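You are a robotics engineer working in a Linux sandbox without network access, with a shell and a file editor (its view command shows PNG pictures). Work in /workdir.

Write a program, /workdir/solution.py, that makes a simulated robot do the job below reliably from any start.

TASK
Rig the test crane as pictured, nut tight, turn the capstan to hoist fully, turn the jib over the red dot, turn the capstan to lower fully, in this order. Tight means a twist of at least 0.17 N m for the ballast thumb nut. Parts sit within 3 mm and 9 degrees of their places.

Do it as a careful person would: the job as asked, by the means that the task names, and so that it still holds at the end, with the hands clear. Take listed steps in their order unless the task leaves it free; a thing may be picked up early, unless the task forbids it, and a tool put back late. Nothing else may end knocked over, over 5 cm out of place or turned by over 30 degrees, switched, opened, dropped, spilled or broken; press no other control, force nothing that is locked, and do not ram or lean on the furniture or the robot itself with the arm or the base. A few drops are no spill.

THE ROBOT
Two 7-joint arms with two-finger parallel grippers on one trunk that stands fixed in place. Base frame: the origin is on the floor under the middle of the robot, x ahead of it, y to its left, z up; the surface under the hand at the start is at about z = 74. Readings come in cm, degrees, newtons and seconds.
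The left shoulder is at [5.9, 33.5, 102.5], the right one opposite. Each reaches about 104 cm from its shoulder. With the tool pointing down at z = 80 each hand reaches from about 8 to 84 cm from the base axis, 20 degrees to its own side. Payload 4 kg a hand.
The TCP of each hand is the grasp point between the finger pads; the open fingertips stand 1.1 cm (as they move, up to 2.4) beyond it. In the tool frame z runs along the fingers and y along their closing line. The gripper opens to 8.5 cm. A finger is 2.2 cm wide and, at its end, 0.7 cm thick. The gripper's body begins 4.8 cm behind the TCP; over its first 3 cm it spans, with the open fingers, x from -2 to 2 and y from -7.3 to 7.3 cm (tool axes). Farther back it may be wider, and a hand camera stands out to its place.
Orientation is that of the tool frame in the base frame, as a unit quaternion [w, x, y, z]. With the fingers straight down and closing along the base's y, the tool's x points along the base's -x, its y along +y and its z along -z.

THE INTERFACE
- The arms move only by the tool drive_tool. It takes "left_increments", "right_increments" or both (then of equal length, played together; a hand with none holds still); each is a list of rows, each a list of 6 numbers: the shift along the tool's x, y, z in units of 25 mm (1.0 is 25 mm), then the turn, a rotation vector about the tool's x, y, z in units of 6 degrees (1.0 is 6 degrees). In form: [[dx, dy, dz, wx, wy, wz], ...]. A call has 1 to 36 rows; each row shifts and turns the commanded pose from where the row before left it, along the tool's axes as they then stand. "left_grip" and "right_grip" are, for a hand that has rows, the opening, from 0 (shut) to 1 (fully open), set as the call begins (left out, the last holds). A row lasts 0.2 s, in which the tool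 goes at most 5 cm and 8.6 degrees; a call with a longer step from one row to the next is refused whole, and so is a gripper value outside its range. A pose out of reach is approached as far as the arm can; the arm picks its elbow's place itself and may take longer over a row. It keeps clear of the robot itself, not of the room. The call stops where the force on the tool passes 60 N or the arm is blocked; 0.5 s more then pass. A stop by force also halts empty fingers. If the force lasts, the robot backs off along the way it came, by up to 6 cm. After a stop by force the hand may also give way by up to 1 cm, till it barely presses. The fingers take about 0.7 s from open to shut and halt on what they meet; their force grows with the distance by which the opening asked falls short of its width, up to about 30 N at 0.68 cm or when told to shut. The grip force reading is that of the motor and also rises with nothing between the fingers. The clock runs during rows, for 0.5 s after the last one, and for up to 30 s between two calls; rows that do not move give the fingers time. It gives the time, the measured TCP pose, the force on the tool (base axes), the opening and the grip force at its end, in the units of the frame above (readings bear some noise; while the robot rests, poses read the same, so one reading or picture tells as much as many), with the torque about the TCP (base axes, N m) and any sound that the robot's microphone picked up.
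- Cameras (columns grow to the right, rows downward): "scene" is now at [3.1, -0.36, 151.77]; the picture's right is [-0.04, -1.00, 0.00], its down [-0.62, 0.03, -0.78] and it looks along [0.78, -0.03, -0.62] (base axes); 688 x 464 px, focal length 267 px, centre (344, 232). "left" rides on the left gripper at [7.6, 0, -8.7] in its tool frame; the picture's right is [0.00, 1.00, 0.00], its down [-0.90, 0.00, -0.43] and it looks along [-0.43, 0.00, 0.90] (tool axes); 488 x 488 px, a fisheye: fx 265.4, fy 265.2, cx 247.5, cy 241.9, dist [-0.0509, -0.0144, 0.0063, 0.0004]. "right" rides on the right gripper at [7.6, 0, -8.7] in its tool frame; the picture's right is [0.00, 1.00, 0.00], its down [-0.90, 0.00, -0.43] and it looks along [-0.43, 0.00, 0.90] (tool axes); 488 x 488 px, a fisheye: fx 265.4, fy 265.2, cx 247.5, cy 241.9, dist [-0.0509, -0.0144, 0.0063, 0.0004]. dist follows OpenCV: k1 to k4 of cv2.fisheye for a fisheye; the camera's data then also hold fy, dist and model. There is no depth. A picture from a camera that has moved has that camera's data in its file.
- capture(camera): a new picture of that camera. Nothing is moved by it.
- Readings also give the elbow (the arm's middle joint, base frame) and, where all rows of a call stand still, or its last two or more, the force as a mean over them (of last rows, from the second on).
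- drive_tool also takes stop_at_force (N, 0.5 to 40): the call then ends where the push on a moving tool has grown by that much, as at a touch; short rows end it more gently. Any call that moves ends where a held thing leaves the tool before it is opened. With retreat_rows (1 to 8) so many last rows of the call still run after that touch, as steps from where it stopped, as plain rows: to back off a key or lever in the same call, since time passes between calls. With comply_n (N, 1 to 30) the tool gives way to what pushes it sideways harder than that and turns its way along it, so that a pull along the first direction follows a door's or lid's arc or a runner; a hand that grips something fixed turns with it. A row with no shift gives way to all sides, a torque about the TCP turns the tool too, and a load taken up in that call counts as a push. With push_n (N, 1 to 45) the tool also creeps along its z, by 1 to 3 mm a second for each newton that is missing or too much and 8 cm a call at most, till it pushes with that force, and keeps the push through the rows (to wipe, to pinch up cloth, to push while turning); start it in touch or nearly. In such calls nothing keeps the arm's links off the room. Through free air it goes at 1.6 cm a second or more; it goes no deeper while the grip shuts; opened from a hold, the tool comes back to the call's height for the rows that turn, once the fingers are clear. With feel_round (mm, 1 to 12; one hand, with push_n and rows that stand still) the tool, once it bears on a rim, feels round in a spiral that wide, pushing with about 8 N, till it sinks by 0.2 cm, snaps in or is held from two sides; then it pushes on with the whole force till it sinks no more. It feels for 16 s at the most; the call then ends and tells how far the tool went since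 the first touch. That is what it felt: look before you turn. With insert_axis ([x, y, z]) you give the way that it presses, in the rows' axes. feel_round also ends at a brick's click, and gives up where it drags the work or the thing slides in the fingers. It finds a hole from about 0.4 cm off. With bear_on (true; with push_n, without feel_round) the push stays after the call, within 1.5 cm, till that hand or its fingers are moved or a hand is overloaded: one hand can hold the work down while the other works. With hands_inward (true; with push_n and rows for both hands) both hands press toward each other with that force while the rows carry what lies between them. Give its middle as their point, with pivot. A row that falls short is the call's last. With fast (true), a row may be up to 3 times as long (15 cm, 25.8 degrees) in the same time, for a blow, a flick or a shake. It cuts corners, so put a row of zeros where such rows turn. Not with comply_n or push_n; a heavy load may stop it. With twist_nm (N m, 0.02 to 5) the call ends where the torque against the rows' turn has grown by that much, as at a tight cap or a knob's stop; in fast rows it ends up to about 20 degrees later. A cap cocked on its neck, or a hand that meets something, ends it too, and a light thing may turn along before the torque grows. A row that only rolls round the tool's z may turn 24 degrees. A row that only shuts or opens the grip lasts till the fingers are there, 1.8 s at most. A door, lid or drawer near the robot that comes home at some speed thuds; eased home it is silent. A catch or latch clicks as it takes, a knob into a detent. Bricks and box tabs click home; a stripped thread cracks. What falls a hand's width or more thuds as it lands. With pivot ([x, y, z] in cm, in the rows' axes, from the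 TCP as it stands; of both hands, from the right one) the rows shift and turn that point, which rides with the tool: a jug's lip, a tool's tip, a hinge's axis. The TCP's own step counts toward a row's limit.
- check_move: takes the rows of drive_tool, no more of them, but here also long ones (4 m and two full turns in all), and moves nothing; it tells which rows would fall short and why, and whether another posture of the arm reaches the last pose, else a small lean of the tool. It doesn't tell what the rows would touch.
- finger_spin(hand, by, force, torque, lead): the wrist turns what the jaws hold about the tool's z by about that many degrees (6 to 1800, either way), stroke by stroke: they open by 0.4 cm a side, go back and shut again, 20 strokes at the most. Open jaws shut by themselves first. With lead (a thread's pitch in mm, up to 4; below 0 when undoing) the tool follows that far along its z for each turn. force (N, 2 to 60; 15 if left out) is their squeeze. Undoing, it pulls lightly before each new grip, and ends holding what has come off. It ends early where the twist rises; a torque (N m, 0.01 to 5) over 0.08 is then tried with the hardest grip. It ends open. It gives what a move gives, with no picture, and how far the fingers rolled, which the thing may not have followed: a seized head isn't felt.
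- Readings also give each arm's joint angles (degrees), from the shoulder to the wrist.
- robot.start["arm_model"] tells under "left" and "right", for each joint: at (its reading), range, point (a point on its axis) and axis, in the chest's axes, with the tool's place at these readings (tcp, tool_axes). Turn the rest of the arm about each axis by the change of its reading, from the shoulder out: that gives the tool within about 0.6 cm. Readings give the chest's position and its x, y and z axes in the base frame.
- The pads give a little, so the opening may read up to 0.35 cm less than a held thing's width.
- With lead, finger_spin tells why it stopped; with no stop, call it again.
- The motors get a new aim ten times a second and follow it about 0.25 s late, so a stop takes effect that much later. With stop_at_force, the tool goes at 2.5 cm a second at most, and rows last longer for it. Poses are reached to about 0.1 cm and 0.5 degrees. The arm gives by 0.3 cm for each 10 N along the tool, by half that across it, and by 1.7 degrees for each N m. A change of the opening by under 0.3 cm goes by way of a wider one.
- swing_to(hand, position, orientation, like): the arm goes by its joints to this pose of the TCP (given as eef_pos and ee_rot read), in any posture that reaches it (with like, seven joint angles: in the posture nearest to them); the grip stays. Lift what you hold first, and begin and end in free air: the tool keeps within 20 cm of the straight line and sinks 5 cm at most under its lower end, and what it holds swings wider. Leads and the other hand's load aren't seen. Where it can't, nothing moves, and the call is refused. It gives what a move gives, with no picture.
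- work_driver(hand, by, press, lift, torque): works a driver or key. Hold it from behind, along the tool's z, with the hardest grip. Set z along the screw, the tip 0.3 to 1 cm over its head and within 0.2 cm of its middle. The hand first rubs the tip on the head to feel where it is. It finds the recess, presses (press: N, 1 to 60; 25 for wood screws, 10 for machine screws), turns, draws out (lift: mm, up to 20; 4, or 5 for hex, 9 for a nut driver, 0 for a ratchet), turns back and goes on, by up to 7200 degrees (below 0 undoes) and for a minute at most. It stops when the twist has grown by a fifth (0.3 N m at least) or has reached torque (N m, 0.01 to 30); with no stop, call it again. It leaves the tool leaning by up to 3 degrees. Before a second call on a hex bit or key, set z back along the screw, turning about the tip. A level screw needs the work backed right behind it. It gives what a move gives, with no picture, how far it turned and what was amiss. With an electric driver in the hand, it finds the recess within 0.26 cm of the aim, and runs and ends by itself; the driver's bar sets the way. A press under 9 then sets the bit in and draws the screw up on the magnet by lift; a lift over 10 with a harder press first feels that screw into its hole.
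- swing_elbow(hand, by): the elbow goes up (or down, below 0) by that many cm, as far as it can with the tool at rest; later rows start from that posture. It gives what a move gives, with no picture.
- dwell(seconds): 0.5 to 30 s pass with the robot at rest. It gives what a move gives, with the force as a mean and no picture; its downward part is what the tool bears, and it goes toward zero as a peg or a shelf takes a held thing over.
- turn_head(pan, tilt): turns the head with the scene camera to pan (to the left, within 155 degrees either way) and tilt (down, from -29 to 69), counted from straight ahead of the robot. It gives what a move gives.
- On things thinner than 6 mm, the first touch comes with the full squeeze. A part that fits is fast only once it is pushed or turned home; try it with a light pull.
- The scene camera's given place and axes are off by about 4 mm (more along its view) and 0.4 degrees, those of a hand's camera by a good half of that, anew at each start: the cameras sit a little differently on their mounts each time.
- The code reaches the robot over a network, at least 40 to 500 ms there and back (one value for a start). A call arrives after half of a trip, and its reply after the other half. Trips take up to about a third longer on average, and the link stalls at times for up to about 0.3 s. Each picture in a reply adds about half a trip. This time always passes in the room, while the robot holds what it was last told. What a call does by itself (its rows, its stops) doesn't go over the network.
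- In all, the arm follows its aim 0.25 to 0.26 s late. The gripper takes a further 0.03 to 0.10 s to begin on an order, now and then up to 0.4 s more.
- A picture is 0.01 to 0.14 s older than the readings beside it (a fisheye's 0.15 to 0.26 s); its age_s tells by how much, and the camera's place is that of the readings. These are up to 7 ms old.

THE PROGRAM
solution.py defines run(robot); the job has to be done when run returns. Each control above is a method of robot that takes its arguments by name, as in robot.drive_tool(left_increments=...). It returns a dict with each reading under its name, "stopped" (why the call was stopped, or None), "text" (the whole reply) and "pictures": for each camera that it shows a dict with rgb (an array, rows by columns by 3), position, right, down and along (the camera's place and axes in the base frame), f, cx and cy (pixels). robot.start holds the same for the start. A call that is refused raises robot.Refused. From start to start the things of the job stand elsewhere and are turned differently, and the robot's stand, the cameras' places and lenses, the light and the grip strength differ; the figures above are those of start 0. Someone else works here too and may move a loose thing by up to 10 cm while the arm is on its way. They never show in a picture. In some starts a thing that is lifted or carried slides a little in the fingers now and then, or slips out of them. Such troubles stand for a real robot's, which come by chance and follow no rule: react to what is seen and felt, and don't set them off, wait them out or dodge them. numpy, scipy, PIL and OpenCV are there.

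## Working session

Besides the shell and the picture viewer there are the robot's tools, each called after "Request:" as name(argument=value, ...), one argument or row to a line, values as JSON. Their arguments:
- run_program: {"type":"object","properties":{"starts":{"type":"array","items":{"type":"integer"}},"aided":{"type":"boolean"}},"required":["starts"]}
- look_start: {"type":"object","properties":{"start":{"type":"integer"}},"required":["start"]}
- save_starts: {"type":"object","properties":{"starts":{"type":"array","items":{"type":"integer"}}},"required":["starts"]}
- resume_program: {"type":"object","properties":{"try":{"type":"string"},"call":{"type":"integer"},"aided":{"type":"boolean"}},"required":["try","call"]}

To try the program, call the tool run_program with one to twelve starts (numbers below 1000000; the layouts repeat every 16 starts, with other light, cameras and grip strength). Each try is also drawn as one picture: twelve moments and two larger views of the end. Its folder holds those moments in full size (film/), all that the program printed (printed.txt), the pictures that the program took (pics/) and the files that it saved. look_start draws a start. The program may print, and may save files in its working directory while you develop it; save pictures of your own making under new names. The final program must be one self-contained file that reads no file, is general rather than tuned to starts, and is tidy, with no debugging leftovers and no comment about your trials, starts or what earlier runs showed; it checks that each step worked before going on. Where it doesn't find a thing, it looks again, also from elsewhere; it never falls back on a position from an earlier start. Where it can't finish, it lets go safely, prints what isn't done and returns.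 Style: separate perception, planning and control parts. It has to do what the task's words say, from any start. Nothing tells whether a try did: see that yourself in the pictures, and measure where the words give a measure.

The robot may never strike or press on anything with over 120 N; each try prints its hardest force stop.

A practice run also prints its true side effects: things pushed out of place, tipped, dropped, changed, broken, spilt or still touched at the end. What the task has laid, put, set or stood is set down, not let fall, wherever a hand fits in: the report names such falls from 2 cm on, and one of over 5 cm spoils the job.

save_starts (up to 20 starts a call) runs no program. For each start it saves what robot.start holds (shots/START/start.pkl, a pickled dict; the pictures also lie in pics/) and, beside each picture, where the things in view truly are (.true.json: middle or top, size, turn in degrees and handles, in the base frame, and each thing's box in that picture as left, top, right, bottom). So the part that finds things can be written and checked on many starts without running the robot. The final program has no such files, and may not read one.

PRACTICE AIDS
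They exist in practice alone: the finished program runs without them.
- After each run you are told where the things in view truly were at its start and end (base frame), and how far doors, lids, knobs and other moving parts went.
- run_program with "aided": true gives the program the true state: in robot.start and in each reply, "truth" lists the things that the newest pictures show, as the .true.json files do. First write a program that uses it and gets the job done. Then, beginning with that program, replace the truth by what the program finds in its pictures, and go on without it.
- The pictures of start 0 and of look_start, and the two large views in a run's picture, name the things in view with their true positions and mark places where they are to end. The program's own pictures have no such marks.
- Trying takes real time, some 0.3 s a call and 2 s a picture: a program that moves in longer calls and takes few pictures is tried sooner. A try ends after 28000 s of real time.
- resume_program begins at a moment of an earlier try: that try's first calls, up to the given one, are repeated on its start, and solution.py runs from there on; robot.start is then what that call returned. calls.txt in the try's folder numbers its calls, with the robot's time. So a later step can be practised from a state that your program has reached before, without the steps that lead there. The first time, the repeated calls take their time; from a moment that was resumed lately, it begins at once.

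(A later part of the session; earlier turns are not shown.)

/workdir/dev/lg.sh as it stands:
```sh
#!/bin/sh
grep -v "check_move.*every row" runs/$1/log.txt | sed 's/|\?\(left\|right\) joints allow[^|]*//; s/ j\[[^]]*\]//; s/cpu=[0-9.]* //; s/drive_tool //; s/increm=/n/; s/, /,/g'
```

```bash
cd /workdir; for s in 0 6 9; do sh dev/lg.sh 017_start$s > /tmp/l$s.txt; done; grep -B12 "hood has slid" /tmp/l0.txt | head -14 | cut -c1-230; echo; grep -B8 -m1 "cab slipped" /tmp/l0.txt | cut -c1-230; echo; grep -B8 -m1 "hood slipped" /tmp/l6.txt | cut -c1-230; echo;  grep -B9 -A8 -m1 "nut slipped" /tmp/l6.txt | cut -c1-230
```

```text
##### SEEN engine hood [43.44,3.55,75.53] yaw -60.1 tilt 0.1 ERR [-0.06,-0.05,-0.07] tyaw -60.0 ttilt 0
259 t=416.3 fetch>take>pick>travel r n11 grip=0.85 -> [43.51,3.66,82.34,0.33,0.09,30.02] F[-0.2,0.6,0.2] M[0.02,0.01,0.01] w7.26 
260 t=417.4 fetch>take>pick>travel r n2 -> [43.44,3.57,80.81,-0.03,0.11,30.02] F[0.4,0.6,-0.6] M[0.01,-0.01,-0.01] w7.26 
261 t=417.4 take>pick>_look>look capture r  PIC 46
   * judge engine hood [43.44,3.56,75.52] yaw -59.7 tilt 0.1 ERR [-0.06,-0.04,-0.08] tyaw -60.0 ttilt 0 score 31.7 col 1.00 rim 0.80 shown 1.00
262 t=419.0 fetch>take>pick>settle r n2 -> [43.45,3.47,79.68,-0.03,0.11,30.02] F[0.1,0.5,0.2] M[-0.01,0.03,0.0] w7.26 
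263 t=421.3 fetch>take>pick>feel r n8 stop_a=4.0 -> [43.36,3.65,76.77,-0.14,0.08,30.02] F[-0.2,0.8,0.5] M[0.01,0.0,-0.02] w7.26 
264 t=423.1 take>pick>grip>set_fingers r n1 grip=0.0 -> [43.39,3.66,76.82,-0.02,-0.36,30.02] F[0.2,0.1,-0.2] M[0.01,-0.04,0.0] w5.01 
266 t=426.3 fit>line_up>views>travel r n11 -> [63.42,-12.66,93.01,-0.03,0.23,12.97] F[0.7,0.3,0.0] M[0.01,-0.06,-0.03] w5.01 
267 t=427.3 fit>line_up>views>travel r n2 -> [63.05,-12.5,92.98,-0.01,0.11,12.97] F[0.2,0.1,0.3] M[-0.01,0.0,0.01] w5.01 
268 t=427.3 line_up>views>_look>look capture r  PIC 47
   * fit_held engine hood [63.02,-12.5,91.01] yaw -77.0 tilt 0.2 ERR [0.02,0.0,-0.09] tyaw -77.0 ttilt 0 score 23.7 col 0.99 rim 0.60 shown 1.00 HELD d[-0.04,-0.0,0.73,-0.06,-0.05,-0.02]
##### Setback: the engine hood has slid in the fingers.
##### GAVE UP the engine hood has slid in the fingers

786 t=1196.0 fetch>take>pick>travel r n15 grip=0.71 -> [43.7,3.13,83.38,0.24,-0.27,119.74] F[0.5,0.4,-0.8] M[0.0,-0.02,0.0] w6.07 
787 t=1197.1 fetch>take>pick>travel r n2 -> [43.54,3.34,81.74,-0.2,0.12,119.74] F[-1.0,-0.7,0.8] M[-0.02,0.0,0.02] w6.07 
788 t=1197.1 take>pick>_look>look capture r  PIC 75
   * judge cab [43.59,3.38,75.98] yaw -150.2 tilt 0.3 ERR [-0.01,-0.02,-0.02] tyaw -150.0 ttilt 0 score 22.0 col 0.73 rim 0.73 shown 1.00
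789 t=1198.7 fetch>take>pick>settle r n2 -> [43.59,3.37,80.8,-0.2,0.12,119.74] F[0.5,0.2,0.6] M[0.01,0.01,0.01] w6.07 
790 t=1200.9 fetch>take>pick>feel r n8 stop_a=4.0 -> [43.5,3.43,77.71,0.1,-0.06,120.0] F[-0.6,0.3,0.1] M[0.02,-0.01,0.01] w6.07 
791 t=1202.2 take>pick>grip>set_fingers r n1 grip=0.0 -> [43.54,3.43,77.73,0.1,-0.06,120.0] F[0.5,-0.3,-0.4] M[0.0,-0.01,0.03] w3.88 
793 t=1205.5 fit>line_up>views>travel r n10 -> [62.23,-13.53,92.91,0.34,-0.05,164.26] F[0.1,0.5,0.1] M[-0.03,-0.02,0.02] w0.00 |heard: thud|stopped in row 10 (right hand): the held thing left the tool; the commanded pose is now th
##### Setback: the cab slipped out of the right hand.

181 t=246.3 fetch>relay>pick>travel r n16 grip=0.85 -> [47.38,2.17,82.39,20.12,45.82,156.31] F[0.2,-0.2,-0.1] M[-0.01,-0.01,-0.02] w7.17 
182 t=247.3 fetch>relay>pick>travel r n2 -> [47.35,2.23,79.46,20.11,45.72,156.31] F[0.4,-0.5,-0.3] M[0.01,0.02,-0.02] w7.17 
183 t=247.3 relay>pick>_look>look capture r  PIC 40
   * judge engine hood [43.4,3.92,75.5] yaw 66.6 tilt 179.9 ERR [-0.0,-0.08,-0.1] tyaw 67.0 ttilt 0 score 8.3 col 0.83 rim 0.31 shown 1.00
184 t=248.6 fetch>relay>pick>settle r n2 -> [46.6,2.51,78.96,20.11,45.72,156.31] F[0.6,-0.2,1.0] M[-0.01,-0.02,-0.03] w7.17 
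185 t=250.8 fetch>relay>pick>feel r n8 stop_a=4.0 -> [44.38,3.53,76.78,19.99,45.74,156.31] F[0.5,-0.5,-0.1] M[0.01,0.01,0.02] w7.17 
186 t=252.5 relay>pick>grip>set_fingers r n1 grip=0.0 -> [44.36,3.64,76.8,20.1,45.96,156.16] F[-0.1,0.4,0.2] M[-0.01,-0.03,0.01] w5.01 
188 t=254.7 fetch>relay>go>travel r n12 -> [41.54,-1.98,83.69,11.92,26.91,154.92] F[0.3,-0.2,0.0] M[-0.04,0.0,0.02] w0.03 |stopped in row 8 (right hand): the held thing left the tool; the commanded pose is now the measured one
##### Setback: the engine hood slipped out of the right hand.

##### SEEN thumb nut [38.6,-10.48,75.17] yaw 31.7 tilt 90.1 ERR [-0.0,0.02,-0.03] tyaw -149.0 ttilt 90
562 t=779.4 fetch>relay>pick>travel r n28 grip=0.54 -> [40.22,-13.08,83.31,25.6,16.01,301.88] F[0.7,-0.8,0.3] M[0.0,-0.03,-0.01] w4.54 
563 t=780.4 fetch>relay>pick>travel r n2 -> [40.4,-13.3,80.13,25.6,16.04,-58.02] F[1.3,0.5,-0.5] M[0.03,0.0,0.0] w4.54 
564 t=780.4 relay>pick>_look>look capture r  PIC 100
   * judge thumb nut [38.57,-10.43,75.2] yaw 31.7 tilt 90.0 ERR [-0.03,0.07,-0.0] tyaw -149.0 ttilt 90 score 7.3 col 0.99 rim 0.87 shown 1.00
565 t=781.7 fetch>relay>pick>settle r n2 -> [40.01,-12.75,79.4,25.77,15.86,-58.55] F[0.1,0.6,0.1] M[-0.03,0.0,-0.01] w4.54 
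566 t=783.9 fetch>relay>pick>feel r n8 stop_a=4.0 -> [39.08,-11.36,76.82,25.73,15.38,-58.39] F[0.3,-0.2,0.2] M[0.02,-0.01,-0.03] w4.54 
567 t=785.0 relay>pick>grip>set_fingers r n1 grip=0.0 -> [39.09,-11.36,76.82,25.61,15.63,-57.96] F[-0.1,0.1,-0.4] M[0.01,0.02,0.04] w2.42 
569 t=789.3 fetch>relay>go>travel r n18 -> [39.33,-20.9,85.11,-0.28,0.16,30.6] F[0.0,1.1,0.6] M[-0.04,-0.03,0.02] w0.94 
##### Setback: the thumb nut slipped out of the right hand.
570 t=790.3 empty_hand>withdraw r n3 -> [39.26,-20.79,86.53,-0.25,0.05,30.6] F[-0.4,1.3,-0.1] M[-0.07,-0.03,0.02] w0.01 |stopped in row 3 (right hand): the held thing left the tool; the commanded pose is now the measured one
##### Setback: the right arm was stopped (stopped in row 3 (right hand): the held thing left the tool; the commanded pose is now the measured one).
571 t=791.5 empty_hand>withdraw r n3 -> [39.33,-20.83,89.61,-0.28,0.16,30.49] F[-0.1,0.5,-0.4] M[0.0,-0.02,-0.01] w0.01 
573 t=793.0 find>search>views>travel r n4 grip=0.12 -> [36.04,-11.9,91.39,-0.3,-0.29,20.87] F[-0.6,-0.2,0.0] M[0.04,0.03,0.03] w0.97 
574 t=794.0 find>search>views>travel r n2 -> [36.28,-12.01,91.4,0.16,0.38,20.98] F[-0.4,0.0,-0.5] M[0.03,0.0,0.0] w0.97 
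575 t=794.0 search>views>_look>look capture r  PIC 101
   * recognise thumb nut [38.77,-18.76,74.77] yaw 179.8 tilt 180.0 ERR [-0.03,0.04,0.07] tyaw -89.0 ttilt 180 score 6.9 col 0.97 rim 0.65 shown 1.00
   * scan_colours thumb nut [38.77,-18.76,74.77] yaw 179.8 tilt 180.0 ERR [-0.03,0.04,0.07] tyaw -89.0 ttilt 180
```

```bash
cd /workdir; grep -n "refind crane\|#####" /tmp/l9.txt | cut -c1-130 | grep -v "SEEN\|FLIP"
```

```text
1:##### Now finding the crane.
9:   * refind crane [58.03,-17.89,80.68] yaw -89.7 tilt 0.0 ERR [0.53,-0.39,-0.02] tyaw 0.0 ttilt None score 361.8 col 1.00 rim 0.
10:   * refind crane [58.06,-12.21,80.68] yaw 89.9 tilt 0.0 ERR [0.56,5.29,-0.02] tyaw 0.0 ttilt None score 137.8 col 0.91 rim 0.4
11:   * refind crane [106.67,-19.47,80.68] yaw 81.6 tilt 0.0 ERR [49.17,-1.97,-0.02] tyaw 0.0 ttilt None score -47.2 col 0.22 rim 
12:   * refind crane [106.29,-24.7,80.68] yaw 169.0 tilt 0.0 ERR [48.79,-7.2,-0.02] tyaw 0.0 ttilt None score -60.9 col 0.14 rim 0
40:   * refind crane [57.44,-17.6,80.68] yaw -90.1 tilt 0.0 ERR [-0.06,-0.1,-0.02] tyaw 0.0 ttilt None score 337.8 col 0.99 rim 0.
87:##### Now fitting the capstan knob.
184:   * refind crane [57.56,-17.56,80.68] yaw -78.6 tilt 0.0 ERR [-0.04,-0.06,-0.02] tyaw 11.7 ttilt None score 361.8 col 1.00 ri
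201:   * refind crane [57.55,-17.53,80.67] yaw -78.2 tilt 0.0 ERR [-0.05,-0.03,-0.03] tyaw 11.9 ttilt None score 607.3 col 0.99 ri
204:##### Now fitting the engine hood.
304:##### Setback: the engine hood won't stand upright.
342:   * refind crane [57.52,-17.55,80.68] yaw -78.4 tilt 0.0 ERR [-0.08,-0.05,-0.02] tyaw 11.9 ttilt None score 318.4 col 1.00 ri
362:   * refind crane [57.55,-17.52,80.68] yaw -78.0 tilt 0.0 ERR [-0.05,-0.02,-0.02] tyaw 12.0 ttilt None score 546.1 col 0.98 ri
365:##### Now fitting the exhaust stack.
378:##### Setback: the exhaust stack has been moved.
429:   * refind crane [57.54,-17.52,80.68] yaw -78.1 tilt 0.0 ERR [-0.06,-0.02,-0.02] tyaw 12.0 ttilt None score 355.3 col 0.99 ri
448:   * refind crane [57.52,-17.57,80.68] yaw -77.3 tilt 0.0 ERR [-0.08,-0.07,-0.02] tyaw 12.8 ttilt None score 663.4 col 0.98 ri
451:##### Now fitting the cab.
463:##### Setback: the cab has been moved.
485:##### Setback: the cab has been moved.
531:   * refind crane [57.59,-17.54,80.68] yaw -77.4 tilt 0.0 ERR [-0.01,-0.04,-0.02] tyaw 12.8 ttilt None score 314.7 col 0.98 ri
552:   * refind crane [57.56,-17.46,80.68] yaw -77.5 tilt 0.0 ERR [-0.04,0.04,-0.02] tyaw 12.8 ttilt None score 714.4 col 0.98 rim
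555:##### Now nut.
632:##### The crane is rigged and tested.
642:##### calls 631 pics 109 cpu 157
```

```bash
cd /workdir && wc -l src/*.py && cat build.sh && sed -n 80,190p /tmp/l9.txt
```

```text
    93 src/a_geometry.py
   325 src/b_shapes.py
   319 src/c_vision.py
   250 src/d_world.py
   359 src/e_plan.py
   293 src/f_control.py
   492 src/g_job.py
  2131 total
#!/bin/sh
cd /workdir
cat src/[a-g]_*.py > clean.py
if [ "$1" = dev ]; then cat clean.py dev/hooks.py > solution.py; else cp clean.py solution.py; fi
python dev/undef.py clean.py | grep -v "unused local"
   * find_stack exhaust stack [65.62,18.55,76.61] yaw 0.1 tilt 0.1 ERR [0.02,0.05,0.11] tyaw 36.0 ttilt 0
66 t=94.9 search>views>travel l n3 grip=0.12 -> [59.07,26.35,91.36,0.16,-0.01,81.97] F[0.7,0.4,0.3] M[0.03,-0.05,0.02] w0.92 
67 t=95.9 search>views>travel l n2 -> [59.04,26.66,91.53,0.08,-0.09,82.13] F[0.3,0.4,0.0] M[-0.01,-0.03,0.0] w0.92 
68 t=95.9 search>views>_look>look capture l  PIC 19
   * recognise thumb nut [44.73,27.36,74.78] yaw -0.6 tilt 0.0 ERR [-0.07,-0.04,0.08] tyaw -30.0 ttilt 0 score 6.7 col 0.93 rim 0.74 shown 1.00
   * recognise ballast slab [45.71,21.35,74.62] yaw 112.5 tilt 3.6 ERR [-0.19,-0.25,-0.28] tyaw -67.0 ttilt 6 score 22.7 col 0.99 rim 0.90 shown 0.83
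   * scan_colours thumb nut [44.73,27.36,74.78] yaw -0.6 tilt 0.0 ERR [-0.07,-0.04,0.08] tyaw -30.0 ttilt 0
##### Now fitting the capstan knob.
70 t=99.7 fetch>inspect>views>travel l n3 grip=0.12 -> [58.96,23.46,84.84,0.01,0.16,81.56] F[-0.6,0.7,0.4] M[0.02,-0.04,0.01] w0.92 
71 t=99.7 inspect>views>_look>look capture l  PIC 20
73 t=102.6 fetch>inspect>views>travel l n9 grip=0.12 -> [66.62,17.54,84.68,-0.02,0.11,21.43] F[-0.3,-0.8,0.2] M[0.02,0.01,0.03] w0.92 
74 t=102.6 inspect>views>_look>look capture l  PIC 21
   * recognise capstan knob [66.06,24.54,75.55] yaw 2.0 tilt 0.0 ERR [0.06,0.04,0.05] tyaw 65.0 ttilt 0 score 21.4 col 0.96 rim 0.79 shown 1.00
##### FLIP capstan knob 0
76 t=113.1 fetch>relay>pick>travel l n20 grip=0.61 -> [65.82,28.99,82.79,-49.93,-2.06,-87.76] F[-0.2,0.1,-0.2] M[0.05,0.03,0.02] w5.15 
77 t=114.1 fetch>relay>pick>travel l n2 -> [65.89,28.85,79.67,-50.03,-1.5,-88.48] F[-0.7,-0.3,0.1] M[0.01,0.0,0.06] w5.15 
78 t=114.1 relay>pick>_look>look capture l  PIC 22
   * judge capstan knob [65.9,24.59,75.56] yaw 2.1 tilt 180.0 ERR [-0.1,0.09,0.06] tyaw 65.0 ttilt 0 score 6.2 col 0.93 rim 0.76 shown 1.00
79 t=115.5 fetch>relay>pick>settle l n2 -> [65.99,28.27,79.07,-50.08,-2.07,-87.76] F[-0.1,0.2,-0.4] M[0.02,0.02,0.02] w5.15 
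80 t=117.7 fetch>relay>pick>feel l n8 stop_a=4.0 -> [65.99,25.88,77.23,-50.08,-1.81,-87.59] F[0.5,-0.3,0.4] M[0.01,-0.03,-0.02] w5.15 
81 t=118.9 relay>pick>grip>set_fingers l n1 grip=0.0 -> [65.99,25.9,77.26,-50.08,-1.81,-87.59] F[1.4,0.0,0.5] M[-0.05,-0.02,0.02] w3.00 
83 t=122.7 fetch>relay>go>travel l n15 -> [36.73,-5.26,84.9,0.19,-0.17,-134.2] F[0.0,-0.7,-0.6] M[0.01,-0.02,0.0] w3.00 
84 t=123.7 fetch>relay>go>travel l n2 -> [36.96,-5.32,85.01,0.19,-0.17,-134.2] F[-0.6,1.1,-0.5] M[0.02,-0.01,0.0] w3.00 
86 t=126.5 relay>set_down>go>travel l n10 -> [36.93,-5.49,82.32,0.24,-39.77,-179.63] F[0.5,-0.5,-0.1] M[-0.02,0.0,-0.04] w3.00 
87 t=127.5 relay>set_down>go>travel l n2 -> [36.95,-5.46,79.29,-0.12,-39.77,-180.0] F[-0.3,-0.6,0.2] M[0.01,-0.01,0.01] w3.00 
88 t=131.0 fetch>relay>set_down>feel l n20 stop_a=3.0 -> [36.92,-5.46,76.91,-0.12,-40.35,-180.0] F[-0.2,-0.3,0.1] M[0.01,0.01,-0.02] w3.00 |stopped in row 14 (left hand): TOUCH
89 t=131.9 relay>set_down>release>set_fingers l n1 grip=0.53 -> [36.91,-5.46,76.9,-0.12,-40.35,-180.0] F[-0.1,0.3,0.5] M[0.0,0.03,-0.01] w4.48 
90 t=133.4 fetch>relay>set_down>withdraw l n4 -> [33.96,-5.48,80.37,-0.12,-40.35,-180.0] F[0.1,0.4,0.4] M[-0.02,0.0,0.01] w4.48 
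92 t=140.1 use>park>go>travel l n30 -> [34.13,42.04,103.99,-0.11,0.34,-360.0] F[-0.1,0.2,0.4] M[0.01,-0.03,-0.01] w4.48 
93 t=141.6 use>park>reset_posture>swing swing_to l positi=[34.0,42.0,104.0] -> [34.02,42.05,103.96,-0.11,0.23,-0.11] F[-0.1,0.2,0.5] M[-0.01,0.02,-0.01] w4.48 
95 t=144.4 fetch>inspect>views>travel r n9 grip=0.12 -> [37.81,-12.5,84.7,-0.01,0.11,10.21] F[-0.2,0.2,0.1] M[0.02,0.03,0.01] w0.93 
96 t=144.4 inspect>views>_look>look capture r  PIC 23
98 t=146.6 fetch>inspect>views>travel r n5 grip=0.12 -> [35.42,0.79,85.04,-0.12,0.1,10.55] F[0.2,0.5,-0.5] M[0.0,0.01,-0.02] w0.93 
99 t=146.6 inspect>views>_look>look capture r  PIC 24
   * recognise capstan knob [38.74,-3.48,75.5] yaw 1.1 tilt 89.9 ERR [0.04,0.02,-0.0] tyaw 90.0 ttilt 90 score 14.4 col 0.86 rim 0.64 shown 1.00
##### FLIP capstan knob 90
101 t=154.8 fetch>relay>pick>travel r n28 grip=0.61 -> [43.12,-3.48,82.2,0.64,49.69,179.62] F[-0.6,0.2,0.1] M[0.04,-0.04,0.02] w5.20 
102 t=155.8 fetch>relay>pick>travel r n2 -> [43.26,-3.5,79.27,0.39,50.05,179.37] F[-0.9,-0.3,-0.3] M[-0.01,0.0,-0.01] w5.20 
103 t=155.8 relay>pick>_look>look capture r  PIC 25
   * judge capstan knob [38.79,-3.47,75.49] yaw -175.1 tilt 90.0 ERR [0.09,0.03,-0.01] tyaw 90.0 ttilt 90 score 7.1 col 0.85 rim 0.73 shown 1.00
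104 t=157.2 fetch>relay>pick>settle r n2 -> [42.39,-3.48,78.63,0.45,50.05,179.24] F[0.5,-0.1,-0.1] M[0.02,-0.01,-0.04] w5.20 
105 t=159.4 fetch>relay>pick>feel r n8 stop_a=4.0 -> [40.17,-3.5,76.52,0.52,49.8,179.62] F[0.6,0.3,0.5] M[-0.03,-0.02,-0.01] w5.20 
106 t=160.7 relay>pick>grip>set_fingers r n1 grip=0.0 -> [40.17,-3.5,76.5,0.52,49.8,179.62] F[0.3,-0.9,-0.2] M[-0.02,-0.01,0.02] w2.93 
108 t=164.7 fetch>relay>go>travel r n16 -> [39.05,-13.49,85.04,0.1,-0.06,119.74] F[0.4,0.3,0.0] M[0.02,0.0,0.01] w2.93 
110 t=167.8 relay>set_down>go>travel r n12 -> [39.03,-13.28,82.12,-34.94,19.61,60.34] F[0.7,-0.7,0.7] M[-0.02,0.0,0.02] w2.93 
111 t=168.8 relay>set_down>go>travel r n2 -> [39.12,-13.47,79.07,-34.43,20.32,59.63] F[-0.1,0.2,-0.7] M[-0.01,0.0,0.0] w2.93 
112 t=172.5 fetch>relay>set_down>feel r n20 stop_a=3.0 -> [39.15,-13.42,76.51,-34.66,19.93,60.17] F[-0.5,-0.6,0.3] M[0.01,0.01,0.0] w2.93 |stopped in row 15 (right hand): TOUCH
113 t=173.7 relay>set_down>release>set_fingers r n1 grip=0.52 -> [39.15,-13.42,76.51,-34.66,19.93,60.17] F[0.1,0.5,1.5] M[0.01,-0.05,0.02] w4.42 
114 t=175.1 fetch>relay>set_down>withdraw r n4 -> [40.55,-10.92,80.03,-34.57,19.99,60.17] F[0.3,0.1,-0.3] M[0.02,0.02,0.01] w4.42 
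116 t=177.7 fetch>inspect>views>travel r n9 grip=0.12 -> [31.82,-12.71,84.3,-0.3,-0.17,60.26] F[-0.3,-0.2,-0.4] M[-0.02,-0.01,-0.02] w0.93 
117 t=177.7 inspect>views>_look>look capture r  PIC 26
119 t=179.7 fetch>inspect>views>travel r n4 grip=0.12 -> [43.59,-19.36,84.27,0.26,0.02,60.26] F[0.0,-0.2,0.1] M[0.0,0.02,0.01] w0.93 
120 t=179.7 inspect>views>_look>look capture r  PIC 27
   * recognise capstan knob [38.63,-14.3,74.93] yaw -176.3 tilt 180.0 ERR [0.03,0.0,-0.07] tyaw 11.0 ttilt 180 score 25.2 col 0.93 rim 0.78 shown 1.00
##### SEEN capstan knob [38.63,-14.3,74.93] yaw -176.3 tilt 180.0 ERR [0.03,0.0,-0.07] tyaw 11.0 ttilt 180
122 t=189.3 fetch>relay>pick>travel r n12 grip=0.61 -> [36.54,-11.27,82.72,-33.43,-22.13,123.43] F[0.2,0.3,0.8] M[-0.01,0.0,0.01] w5.15 
123 t=190.3 fetch>relay>pick>travel r n2 -> [36.59,-11.18,79.73,-33.34,-22.21,123.76] F[0.1,-0.2,0.1] M[0.05,-0.01,0.01] w5.15 
124 t=190.3 relay>pick>_look>look capture r  PIC 28
   * judge capstan knob [38.63,-14.24,74.92] yaw -176.3 tilt 180.0 ERR [0.03,0.06,-0.08] tyaw 11.0 ttilt 180 score 9.8 col 0.88 rim 0.66 shown 1.00
125 t=191.7 fetch>relay>pick>settle r n2 -> [36.87,-11.75,79.12,-33.24,-22.27,123.76] F[-0.6,-0.5,0.0] M[0.0,0.01,-0.01] w5.15 
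126 t=193.9 fetch>relay>pick>feel r n8 stop_a=4.0 -> [38.01,-13.33,76.64,-33.24,-22.27,123.76] F[-0.3,-0.5,-0.7] M[0.0,0.0,0.0] w5.15 
127 t=195.1 relay>pick>grip>set_fingers r n1 grip=0.0 -> [38.0,-13.34,76.63,-33.24,-22.27,123.76] F[-0.1,-0.9,0.4] M[0.04,0.05,0.02] w2.94 
129 t=198.1 fetch>relay>go>travel r n11 -> [40.08,-6.25,85.02,0.08,0.21,136.46] F[0.3,-0.1,-0.8] M[0.06,0.0,0.02] w2.94 
131 t=200.6 relay>set_down>go>travel r n9 -> [40.07,-6.28,82.22,24.83,43.37,150.33] F[-1.1,-0.1,-0.2] M[0.0,0.0,0.02] w2.94 
132 t=201.7 relay>set_down>go>travel r n2 -> [40.04,-6.3,79.06,24.66,43.27,150.36] F[-0.6,0.6,-0.9] M[-0.01,-0.02,0.04] w2.94 
133 t=204.8 fetch>relay>set_down>feel r n20 stop_a=3.0 -> [39.96,-6.25,76.98,25.16,43.32,149.81] F[-2.6,0.3,-0.8] M[-0.02,-0.06,-0.07] w2.94 |the right forearm leant on something,up to 6 N|stopped in row 13 (right hand): TOUCH
134 t=205.8 relay>set_down>release>set_fingers r n1 grip=0.52 -> [39.98,-6.22,77.04,25.35,43.28,149.66] F[-2.6,0.0,-1.4] M[0.1,0.11,-0.13] w4.48 
135 t=207.2 fetch>relay>set_down>withdraw r n4 -> [43.04,-8.08,80.01,25.18,43.18,149.69] F[0.3,0.7,-0.3] M[0.01,-0.02,-0.02] w4.48 |the right forearm leant on something,up to 6 N
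137 t=210.3 fetch>inspect>views>travel r n11 grip=0.12 -> [38.11,-12.34,85.06,0.26,0.19,160.44] F[0.0,-0.8,0.4] M[-0.02,-0.01,0.0] w0.96 
138 t=210.3 inspect>views>_look>look capture r  PIC 29
140 t=212.3 fetch>inspect>views>travel r n4 grip=0.12 -> [42.49,0.34,85.1,-0.23,0.04,161.0] F[0.7,-1.0,-0.1] M[0.0,0.0,0.02] w0.96 
141 t=212.3 inspect>views>_look>look capture r  PIC 30
   * recognise capstan knob [38.57,-5.31,75.48] yaw -121.1 tilt 90.0 ERR [0.07,-0.01,-0.02] tyaw 60.0 ttilt 90 score 14.2 col 0.87 rim 0.79 shown 1.00
##### SEEN capstan knob [38.57,-5.31,75.48] yaw -121.1 tilt 90.0 ERR [0.07,-0.01,-0.02] tyaw 60.0 ttilt 90
143 t=221.3 fetch>relay>pick>travel r n31 grip=0.61 -> [34.79,-3.03,82.12,-25.77,-43.08,328.86] F[0.3,-0.4,1.0] M[0.01,0.0,0.02] w5.21 
144 t=222.3 fetch>relay>pick>travel r n2 -> [34.79,-3.04,79.13,-25.97,-42.55,-30.83] F[0.6,0.2,0.5] M[-0.01,0.01,0.01] w5.21 
145 t=222.3 relay>pick>_look>look capture r  PIC 31
   * judge capstan knob [38.46,-5.29,75.47] yaw -121.1 tilt 90.2 ERR [-0.04,0.01,-0.03] tyaw 60.0 ttilt 90 score 8.1 col 0.86 rim 0.85 shown 1.00
146 t=223.7 fetch>relay>pick>settle r n2 -> [35.42,-3.42,78.59,-25.64,-42.95,-31.23] F[-0.3,0.4,-0.7] M[-0.03,-0.01,0.03] w5.21 
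147 t=225.9 fetch>relay>pick>feel r n8 stop_a=4.0 -> [37.51,-4.67,76.65,-26.07,-43.02,-31.02] F[-0.1,-0.2,0.1] M[-0.02,0.01,0.03] w5.15 
148 t=227.1 relay>pick>grip>set_fingers r n1 grip=0.0 -> [37.5,-4.64,76.7,-26.18,-42.98,-31.02] F[0.2,0.0,-0.1] M[0.02,0.0,-0.02] w2.93 
150 t=230.9 fetch>relay>go>travel r n15 -> [38.97,-13.37,84.95,0.36,-0.07,14.48] F[-0.5,-0.1,0.0] M[0.0,0.01,0.01] w2.93 
152 t=233.7 relay>set_down>go>travel r n10 -> [39.14,-13.38,82.16,-35.05,19.84,60.23] F[0.6,0.7,-0.3] M[0.03,0.04,0.02] w2.93 
153 t=234.7 relay>set_down>go>travel r n2 -> [38.98,-13.38,79.02,-34.33,20.08,59.73] F[-0.1,-0.1,0.3] M[0.0,0.0,0.02] w2.93 
154 t=238.3 fetch>relay>set_down>feel r n20 stop_a=3.0 -> [39.09,-13.35,76.51,-34.33,20.08,59.73] F[-0.6,-1.6,0.6] M[0.0,0.02,-0.02] w2.93 |stopped in row 15 (right hand): TOUCH
155 t=239.3 relay>set_down>release>set_fingers r n1 grip=0.52 -> [39.09,-13.35,76.51,-34.33,20.08,59.73] F[-0.7,-0.5,-0.8] M[0.0,-0.01,0.02] w4.43 
156 t=240.8 fetch>relay>set_down>withdraw r n4 -> [40.53,-10.91,79.96,-34.33,20.08,59.73] F[-0.9,-0.4,-0.5] M[-0.01,0.0,-0.03] w4.43 
158 t=243.4 fetch>inspect>views>travel r n9 grip=0.12 -> [43.53,-19.36,84.58,-0.27,0.24,60.67] F[-0.8,0.0,-0.7] M[0.0,-0.01,-0.02] w1.02 
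159 t=243.4 inspect>views>_look>look capture r  PIC 32
161 t=245.5 fetch>inspect>views>travel r n5 grip=0.12 -> [31.46,-12.92,84.41,0.1,0.06,60.1] F[0.4,0.1,-0.7] M[0.04,0.02,0.07] w1.02 
162 t=246.5 fetch>inspect>views>travel r n2 -> [31.71,-12.63,84.56,0.2,0.11,60.1] F[0.4,-0.2,0.2] M[0.0,-0.01,0.03] w1.02 
163 t=246.5 inspect>views>_look>look capture r  PIC 33
   * recognise capstan knob [38.56,-14.4,74.91] yaw -2.5 tilt 0.0 ERR [0.06,0.0,0.01] tyaw 165.0 ttilt 0 score 20.9 col 0.92 rim 0.82 shown 1.00
##### SEEN capstan knob [38.56,-14.4,74.91] yaw -2.5 tilt 0.0 ERR [0.06,0.0,0.01] tyaw 165.0 ttilt 0
165 t=252.2 fetch>take>pick>travel r n17 grip=0.61 -> [38.67,-14.29,82.31,-0.12,-0.2,-62.16] F[0.2,-1.1,-0.2] M[-0.02,0.03,-0.01] w5.20 
166 t=253.2 fetch>take>pick>travel r n2 -> [38.53,-14.43,80.68,-0.04,0.16,-62.67] F[0.3,0.9,-1.0] M[0.02,0.03,-0.02] w5.20 
167 t=253.2 take>pick>_look>look capture r  PIC 34
   * judge capstan knob [38.48,-14.35,74.92] yaw -2.5 tilt 0.1 ERR [-0.02,0.05,0.02] tyaw 165.0 ttilt 0 score 9.2 col 0.93 rim 0.71 shown 1.00
168 t=254.6 fetch>take>pick>settle r n2 -> [38.55,-14.33,79.74,-0.04,0.16,-62.67] F[0.5,-0.6,0.3] M[0.01,0.01,0.0] w5.20 
169 t=256.8 fetch>take>pick>feel r n8 stop_a=4.0 -> [38.61,-14.42,76.69,-0.06,-0.1,-62.42] F[-0.3,0.0,-0.7] M[0.01,-0.03,-0.05] w5.20 
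170 t=258.0 take>pick>grip>set_fingers r n1 grip=0.0 -> [38.61,-14.42,76.68,-0.06,-0.1,-62.42] F[-0.8,0.1,-0.2] M[0.04,0.0,0.02] w2.94 
172 t=263.2 fit>line_up>views>travel r n22 -> [49.81,-14.36,96.41,0.22,-0.26,80.51] F[-0.7,-0.7,-0.6] M[-0.02,-0.01,0.02] w2.94 
173 t=263.2 line_up>views>_look>look capture r  PIC 35
   * fit_held capstan knob [49.82,-14.5,94.59] yaw -99.5 tilt 0.3 ERR [0.02,-0.1,-0.01] tyaw -53.0 ttilt 1 score 7.5 col 0.95 rim 0.56 shown 1.00 HELD d[-0.1,0.03,0.04,-0.01,-0.02,-0.0]
   * refind crane [57.56,-17.56,80.68] yaw -78.6 tilt 0.0 ERR [-0.04,-0.06,-0.02] tyaw 11.7 ttilt None score 361.8 col 1.00 rim 0.79 shown 0.78
175 t=265.4 fit>line_up>go>travel r n4 -> [56.87,-14.05,90.2,-0.02,0.16,101.45] F[-0.6,0.3,-0.1] M[0.04,0.01,-0.04] w2.94 
176 t=266.3 fit>line_up>go>travel r n2 -> [56.69,-13.91,88.67,0.06,0.25,101.45] F[0.9,0.3,0.1] M[0.05,-0.04,-0.03] w2.94 
177 t=266.3 fit>line_up>_look>look capture r  PIC 36
   * fit_held capstan knob [56.74,-14.03,86.85] yaw -78.6 tilt 0.2 ERR [0.04,-0.03,-0.05] tyaw -32.0 ttilt 0 score 6.7 col 0.93 rim 0.45 shown 1.00 HELD d[-0.09,0.03,0.03,-0.03,-0.01,-0.0]
178 t=267.8 fit>insert>settle r n2 -> [56.8,-14.03,87.91,0.12,-0.4,101.45] F[-0.2,-0.5,-0.6] M[-0.04,-0.01,0.04] w2.94 
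179 t=270.3 insert>engage>lower>feel r n9 stop_a=4.0 -> [56.84,-14.1,86.6,0.0,-0.0,101.52] F[1.5,0.2,-2.0] M[-0.04,0.19,-0.02] w2.94 |heard: snap|stopped in row 9 (right hand): TOUCH
```

```bash
cd /workdir && cat src/e_plan.py
```

```text
# =============================================================================
# Planning: where the hands go, and by which way. A station is a pose of the tool as six numbers: the
# TCP's place, the tool's lean from plumb (a level rotation vector) and its yaw, which doesn't wrap.
# =============================================================================

DOWNWARD = np.diag([1.0, -1.0, -1.0])
CLEARANCE = 1.5
LOWEST_TRAVEL, HIGHEST_TRAVEL = TABLE + 5, TABLE + 38
MOST_LEAN = 66


@dataclass(frozen=True)
class Grip:
    """The point of a part that goes between the pads, its widths there along x and y, and how far the
    fingertips reach past that point."""
    centre: tuple
    widths: tuple
    depth: float


GRIPS = {
    SLAB: Grip((0, 0, 0.6), (3.0, 5.8), 0.4),
    NUT: Grip((0, 0, 1.02), (2.38, 2.38), 0.57),
    HOOD: Grip((0, 0, 1.22), (5.0, 2.5), 0.52),
    STACK: Grip((0, 0, 1.5), (1.28, 1.28), 0.5),
    CAB: Grip((0.06, 0, 2.0), (3.84, 2.66), 0.5),
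    KNOB: Grip((0, 0, 0.9), (2.98, 2.98), 0.6),
}


@dataclass(frozen=True)
class Fitting:
    """A step of the rigging: the part, its home and the tool's yaw in the crane's frame, and how far
    above its home the part meets its peg."""
    shape: Shape
    home: tuple
    yaw: float
    lead_in: float

    @property
    def part(self):
        return Thing(self.shape, pose(self.home))


FITTINGS = (
    Fitting(SLAB, (STUD[0], 0, 0.0), 90, 4.38),
    Fitting(SLAB, (STUD[0], 0, 1.2), 90, 3.18),
    Fitting(SLAB, (STUD[0], 0, 2.4), 90, 1.98),
    Fitting(NUT, (STUD[0], 0, 3.6), 180, 0.78),
    Fitting(HOOD, (2.0, 3.8, 0), 90, 0.74),
    Fitting(STACK, (3.25, 3.8, 2.45), 90, 0.75),
    Fitting(CAB, (2.7, -3.7, 0), -90, 0.72),
    Fitting(KNOB, (CAPSTAN[0], 0, 3.28), 180, 0.84),
)


def tool_at(station):
    return pose(station[:3], turn([*station[3:5], 0]) @ turn(Z * station[5]) @ DOWNWARD)


def station_of(tool, near):
    """The station of a tool's pose, with its yaw nearest to the one given."""
    lean = swing_onto(-Z, tool[:3, 2])
    return np.r_[tool[:3, 3], lean[:2], near + wrap(heading(turn(-lean) @ tool[:3, 0]) - near)]


def lean_of(station):
    return float(np.hypot(*station[3:5]))


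def offset(station, shift=(0, 0, 0), yaw=0.0):
    return station + np.r_[shift, 0, 0, yaw]


def backed(station, distance):
    return offset(station, -distance * tool_at(station)[:3, 2])


def swung(station, axis_point, angle):
    """The station carried round an upright axis."""
    rotation = turn(Z * angle)
    return np.r_[axis_point + rotation @ (station[:3] - axis_point), rotation[:2, :2] @ station[3:5],
                 station[5] + angle]


def between(start, goal, step, swing):
    """Evenly spaced stations after the start, up to the goal."""
    change = goal - start
    angle = np.hypot(lean_of(change), change[5]) * (1 + max(lean_of(start), lean_of(goal)) / 250)
    count = int(np.ceil(max(np.linalg.norm(change[:3]) / step, angle / swing, 1)))
    return [start + change * (i + 1) / count for i in range(count)]


def grip_frame(shape, yaw, pitch=0):
    """The tool's pose in the frame of a part that it holds, and the width between the pads."""
    grip = GRIPS[shape]
    width = grip.widths[int(abs(wrap(yaw, 180)) < 45)]
    rotation = turn(Z * yaw) @ DOWNWARD @ turn(Y * pitch)
    return pose(grip.centre + (grip.depth - fingertip(width)) * rotation[:, 2], rotation), width


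def hand(*widths, held=None):
    """What moves with the tool, posed in its frame."""
    shapes = [*(gripper(round(float(width), 1)) for width in widths), WRIST]
    return [Thing(shape, np.eye(4)) for shape in shapes] + ([held] if held else [])


class Limb:
    """What an arm can reach, judged from its lengths with the elbow up."""

    def __init__(self, shoulder):
        self.shoulder = shoulder

    def forearm(self, tool):
        """The forearm's direction, and the distance from shoulder to wrist."""
        reach = tool[:3, 3] - WRIST_BACK * tool[:3, 2] - self.shoulder
        span, along = np.linalg.norm(reach), unit(reach)
        elbow_side = Z + 0.25 * np.sign(self.shoulder[1]) * Y
        cosine = np.clip((span ** 2 + FOREARM ** 2 - UPPER_ARM ** 2) / (2 * span * FOREARM), -1, 1)
        return cosine * along - np.sqrt(1 - cosine ** 2) * unit(elbow_side - along * (along @ elbow_side)), span

    def easy_yaw(self, tool):
        """The yaw at which the last joint is in the middle of its range."""
        return heading(turn(swing_onto(tool[:3, 2], -Z)) @ self.forearm(tool)[0])

    def station(self, tool):
        return station_of(tool, self.easy_yaw(tool))

    def strain(self, station):
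        """How awkward a station is for the arm; inf if it is out of reach."""
        tool = tool_at(station)
        forearm, span = self.forearm(tool)
        bend, roll = angle_between(forearm, tool[:3, 2]), abs(station[5] - self.easy_yaw(tool))
        if not 27 < span < 71.5 or bend > 112 or roll > 166:
            return np.inf
        return float(ramp(span, 66, 71.5) + ramp(span, 34, 27) + 2 * ramp(bend, 35, 10) + ramp(bend, 100, 112)
                     + ramp(roll, 135, 166))


class Room:
    """The space in which one hand moves: all that it must not touch."""

    def __init__(self, world, other_hand, without=None):
        self.world = world
        self.things = [thing for thing in world.fixtures() + world.loose + other_hand if thing is not without]
        cloud = np.concatenate([apply(thing.pose, thing.shape.cloud) for thing in self.things + world.details()])
        self.cloud = cloud[np.argsort(cloud[:, 2])]

    def headroom(self, station, load):
        """How far the lowest point of what moves with the tool is above the surface under it."""
        tool = tool_at(station)
        corners = np.concatenate([apply(tool @ thing.pose, thing.shape.corners) for thing in load])
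        return float((corners[:, 2] - self.world.ground(corners)).min())

    def is_free(self, station, load, margin, floor=TABLE):
        tool = tool_at(station)
        for thing in load:
            frame = tool @ thing.pose
            lowest = apply(frame, thing.shape.corners)[:, 2].min()
            local = apply(inverse(frame), self.cloud[np.searchsorted(self.cloud[:, 2], lowest - 1.8 * margin):])
            local = local[thing.shape.bounds.contains(local, margin)]
            if lowest < floor or len(local) and any(part.contains(local, margin).any() for part in thing.shape.solids):
                return False
        return True

    def is_open(self, start, goal, load, margin, floor=TABLE):
        stations = between(start, goal, max(1.0, margin), 6)
        return all(self.is_free(station, load, margin, floor) for station in [goal, start, *stations[:-1]])

    def route(self, start, goal, load, bare):
        """The lowest way up from the start, across with the load, and down to the goal, where only the
        bare hand has to keep clear; None if there is none."""
        for height in np.arange(min(start[2], goal[2]), HIGHEST_TRAVEL, 1.5):
            across = [offset(end, Z * max(0, height - end[2])) for end in (start, goal)]
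            if self.is_open(*across, load, CLEARANCE + self.world.doubt, LOWEST_TRAVEL):
                return [*across, goal] if self.is_open(across[1], goal, bare, 0.1) else None
        return None

    def routes(self, limb, start, goal, load, bare):
        """The straight route, and then some by way of a point that the arm reaches with ease."""
        yield self.route(start, goal, load, bare)
        for aside, end in itertools.product((0, 25, -25), (start, goal)):
            place = limb.shoulder + 45 * turn(Z * (heading(end[:3] - limb.shoulder) + aside))[:, 0]
            first = self.route(start, np.r_[place[:2], end[2], 0, 0, end[5]], load, [])
            second = first and self.route(first[1], goal, load, bare)
            yield second and first[:2] + second

    def shows(self, eye, target):
        sight = (target - eye)[None]
        return all(thing.blocks(eye, sight)[0] > 0.88 for thing in self.things)


def viewpoints(limb, room, start, load, target, distance, slant, eyes=(), yaw=None):
    """Stations from which the hand's camera sees a target beside the fingers, best first. They keep away
    from the eyes that have looked already; a yaw, if given, is kept to as far as may be."""
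    outward = heading(target - limb.shoulder)
    tilt_axis = turn(Z * outward) @ -Y
    found = []
    for lean, roll, side in itertools.product((0, 15, 30), range(-150, 151, 30), (-1, 1)):
        across = np.sin(np.radians(slant))
        sight = np.array([-0.64 * across, 0.77 * side * across, np.cos(np.radians(slant))])
        station = np.r_[0, 0, 0, lean * tilt_axis[:2], outward + roll]
        rotation = tool_at(station)[:3, :3]
        eye = target - distance * rotation @ sight
        station[:3] = eye - rotation @ NOMINAL_MOUNT[:3, 3]
        if all(np.linalg.norm(eye - old) > 0.5 * distance for old in eyes):
            effort = np.linalg.norm(station[:3] - start[:3]) / 50 + abs(station[5] - start[5]) / 150
            cost = (limb.strain(station) + lean / 30 + 2 * ramp(angle_between(eye - target, Z), slant, 0)
                    + (effort if yaw is None else abs(station[5] - yaw) / 20))
            found.append((cost, station, eye))
    for cost, station, eye in sorted(found, key=lambda entry: entry[0]):
        if (np.isfinite(cost) and room.shows(eye, target)
                and room.is_free(station, load, CLEARANCE + room.world.doubt, LOWEST_TRAVEL)):
            yield station


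@dataclass
class Grasp:
    """A hold on a lying part: the station, the part in the tool's frame, its width between the pads and
    the opening with which the fingers come down."""
    station: np.ndarray
    held: Thing
    width: float
    opening: float
    cost: float


def squared(part):
    """The same part; if it is round, with its x level."""
    if part.shape.period or not 3 < part.tilt < 177:
        return part
    axis = part.pose[:3, 2]
    level = unit(np.cross(Z, axis))
    return Thing(part.shape, pose(part.pose[:3, 3], np.array([level, np.cross(axis, level), axis]).T))


def grasps(options, limb, room):
    """Those holds that touch nothing else, best first. An option is a part, and a yaw and pitch in its frame."""
    found = []
    for part, yaw, pitch in options:
        frame, width = grip_frame(part.shape, yaw, pitch)
        tool = part.pose @ frame
        if angle_between(tool[:3, 2], -Z) > MOST_LEAN or abs(tool[2, 1]) > 0.45:
            continue
        station = limb.station(tool)
        cost = limb.strain(station) + (lean_of(station) / 45) ** 2
        overlap = -GRIPS[part.shape].depth * tool[2, 2] + PAD_HALF_WIDTH * abs(tool[2, 0])
        for spare, tightness in ((2.2, 0), (1.4, 0.4), (0.8, 1.2)) if np.isfinite(cost) else ():
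            opening = min(FULL_OPENING, width + spare)
            lift = max(0, 0.15 - room.headroom(station, hand(opening, width)))
            lifted = offset(station, Z * lift)
            if (lift < overlap and room.is_free(lifted, hand(width), 0.1)
                    and room.is_open(backed(lifted, 4), lifted, hand(opening), 0.1)):
                held = Thing(part.shape, inverse(tool_at(lifted)) @ part.pose)
                found.append(Grasp(lifted, held, width, opening, cost + tightness + 2 * lift))
                break
    return sorted(found, key=lambda grasp: grasp.cost)


def fitting_options(part, fitting):
    """The holds from which an upright part can be fitted: one for each way round in which it is the same."""
    plumb = part.moved(np.r_[0, 0, 0, swing_onto(part.pose[:3, 2], Z)])
    return [(Thing(part.shape, plumb.pose @ pose(rotation=turn(Z * yaw))), fitting.yaw, 0)
            for yaw in range(0, 360, part.shape.period or 30)]


def next_strain(part, fitting, limb):
    """How awkward it is for an arm to take a part for its fitting or, if it lies, to stand it up."""
    if 45 < part.tilt < 135:
        options = itertools.product([squared(part)], range(0, 360, 90), (-45, 45))
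    elif part.shape.period:
        options = fitting_options(part, fitting)
    else:
        return 0.0
    tools = [twin.pose @ grip_frame(twin.shape, yaw, pitch)[0] for twin, yaw, pitch in options]
    return min([5] + [limb.strain(limb.station(tool)) for tool in tools if tool[2, 2] < -0.5])


def stages(world, moved=None):
    """Free spots of the bare table in front of the site, which both hands reach. Those by the part that is
    to be moved come last."""
    spots = [apply(world.site.pose, (u, SITE.bounds.low[1] - gap, -DECK_HEIGHT))
             for gap, u in ((9, -12), (9, -3), (9, -21), (15, -8), (15, -17), (9, 6))]
    spots = [spot for spot in spots if (world.ground(spot + grid(5, 2.5)) == TABLE).all()
             and all(level_distance(spot, part.middle) > 8 for part in world.loose if part is not moved)]
    return sorted(spots, key=lambda spot: bool(moved) and level_distance(spot, moved.middle) < 8)


def placings(held, width, limb, room, spots, upright, ease):
    """Ways to set a held part down on one of the spots, upright or else on its side; best first. Each is
    its cost, the station and the part as it will lie. ease rates the part so placed for the next hold."""
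    closing = held.pose[1, :3]
    if upright:
        ups = [Z, -Z] if held.shape is SLAB else [Z]
    else:
        side = np.cross(Z, closing)
        ups = [sign * unit(side if held.shape.period == 0 else side.round()) for sign in (-1, 1)]
    found = []
    for up in (up for up in ups if angle_between(held.pose[:3, :3] @ up, -Z) <= MOST_LEAN):
        for (rank, spot), yaw in itertools.product(enumerate(spots[:3]), range(0, 360, 30)):
            part = Thing(held.shape, laid(held.shape, turn(Z * yaw) @ turn(swing_onto(up, Z)), spot + Z, spot, TABLE))
            station = limb.station(part.pose @ inverse(held.pose))
            cost = limb.strain(station) + (lean_of(station) / 45) ** 2 + 0.2 * rank
            if np.isfinite(cost):
                roll = abs(station[5] - limb.easy_yaw(tool_at(station)))
                found.append((cost + roll / 300 + ease(part), station, part))
    for cost, station, part in sorted(found, key=lambda entry: entry[0]):
        drop = max(0, 0.05 - room.headroom(station, hand(width)))
        if np.isfinite(cost) and drop < 0.45 and room.is_free(offset(station, Z), hand(width + 1.5), 0.5):
            yield cost + 3 * drop, offset(station, Z * drop), part


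def ways_to_let_go(held, width, limb, room, start):
    """Stations at which to set a held part down: upright, else on its side, else just as it is held."""
    spots = stages(room.world)
    for upright in (True, False):
        options = placings(held, width, limb, room, spots, upright, lambda _: 0)
        yield from (station for _, station, _ in itertools.islice(options, 8))
    for station in (np.r_[spot[:2], start[2:]] for spot in spots):
        yield offset(station, -Z * room.headroom(station, hand(width, held=held)))


def relays(part, limb, room, spots, ease):
    """Pairs of a hold and a placing that bring a part to a spot, best first: upright if that can be done
    in one go, else on its side."""
    part = squared(part)
    options = itertools.product([part], range(0, 360, 90 if part.shape.period else 30), range(-180, 180, 10))
    holds = grasps(options, limb, room)
    for upright in (True, False):
        found = []
        for grasp in holds:
            placing = next(placings(grasp.held, grasp.width, limb, room, spots, upright, ease), None)
            if placing:
                found.append((grasp.cost + placing[0], grasp, placing[1]))
            if len(found) == 12:
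                break
        yield from (entry[1:] for entry in sorted(found, key=lambda entry: entry[0]))


def by_plumb(start, goal):
    """For two stations that lean, one over the goal at which the tool is plumb. On a way through it the
    wrist unbends just as it has bent, and isn't turned inside out."""
    if min(lean_of(start), lean_of(goal)) < 15:
        return []
    return [np.r_[goal[:2], TABLE + 11, 0, 0, (start[5] + goal[5]) / 2]]


def hops():
    """Small level shifts, nearest first, with which a part feels for its peg."""
    return np.concatenate([radius * ring(count) for radius, count in ((0, 1), (0.1, 6), (0.2, 12))])


def search_cells(world):
    """Middles of the squares into which the table round the site and the board is cut for a search."""
    board = apply(inverse(world.site.pose), world.board.middle)
    return [apply(world.site.pose, (u, v, 1 - DECK_HEIGHT))
            for u in np.arange(11, board[0] - 28, -14) for v in np.arange(-22, 21, 14)]
```

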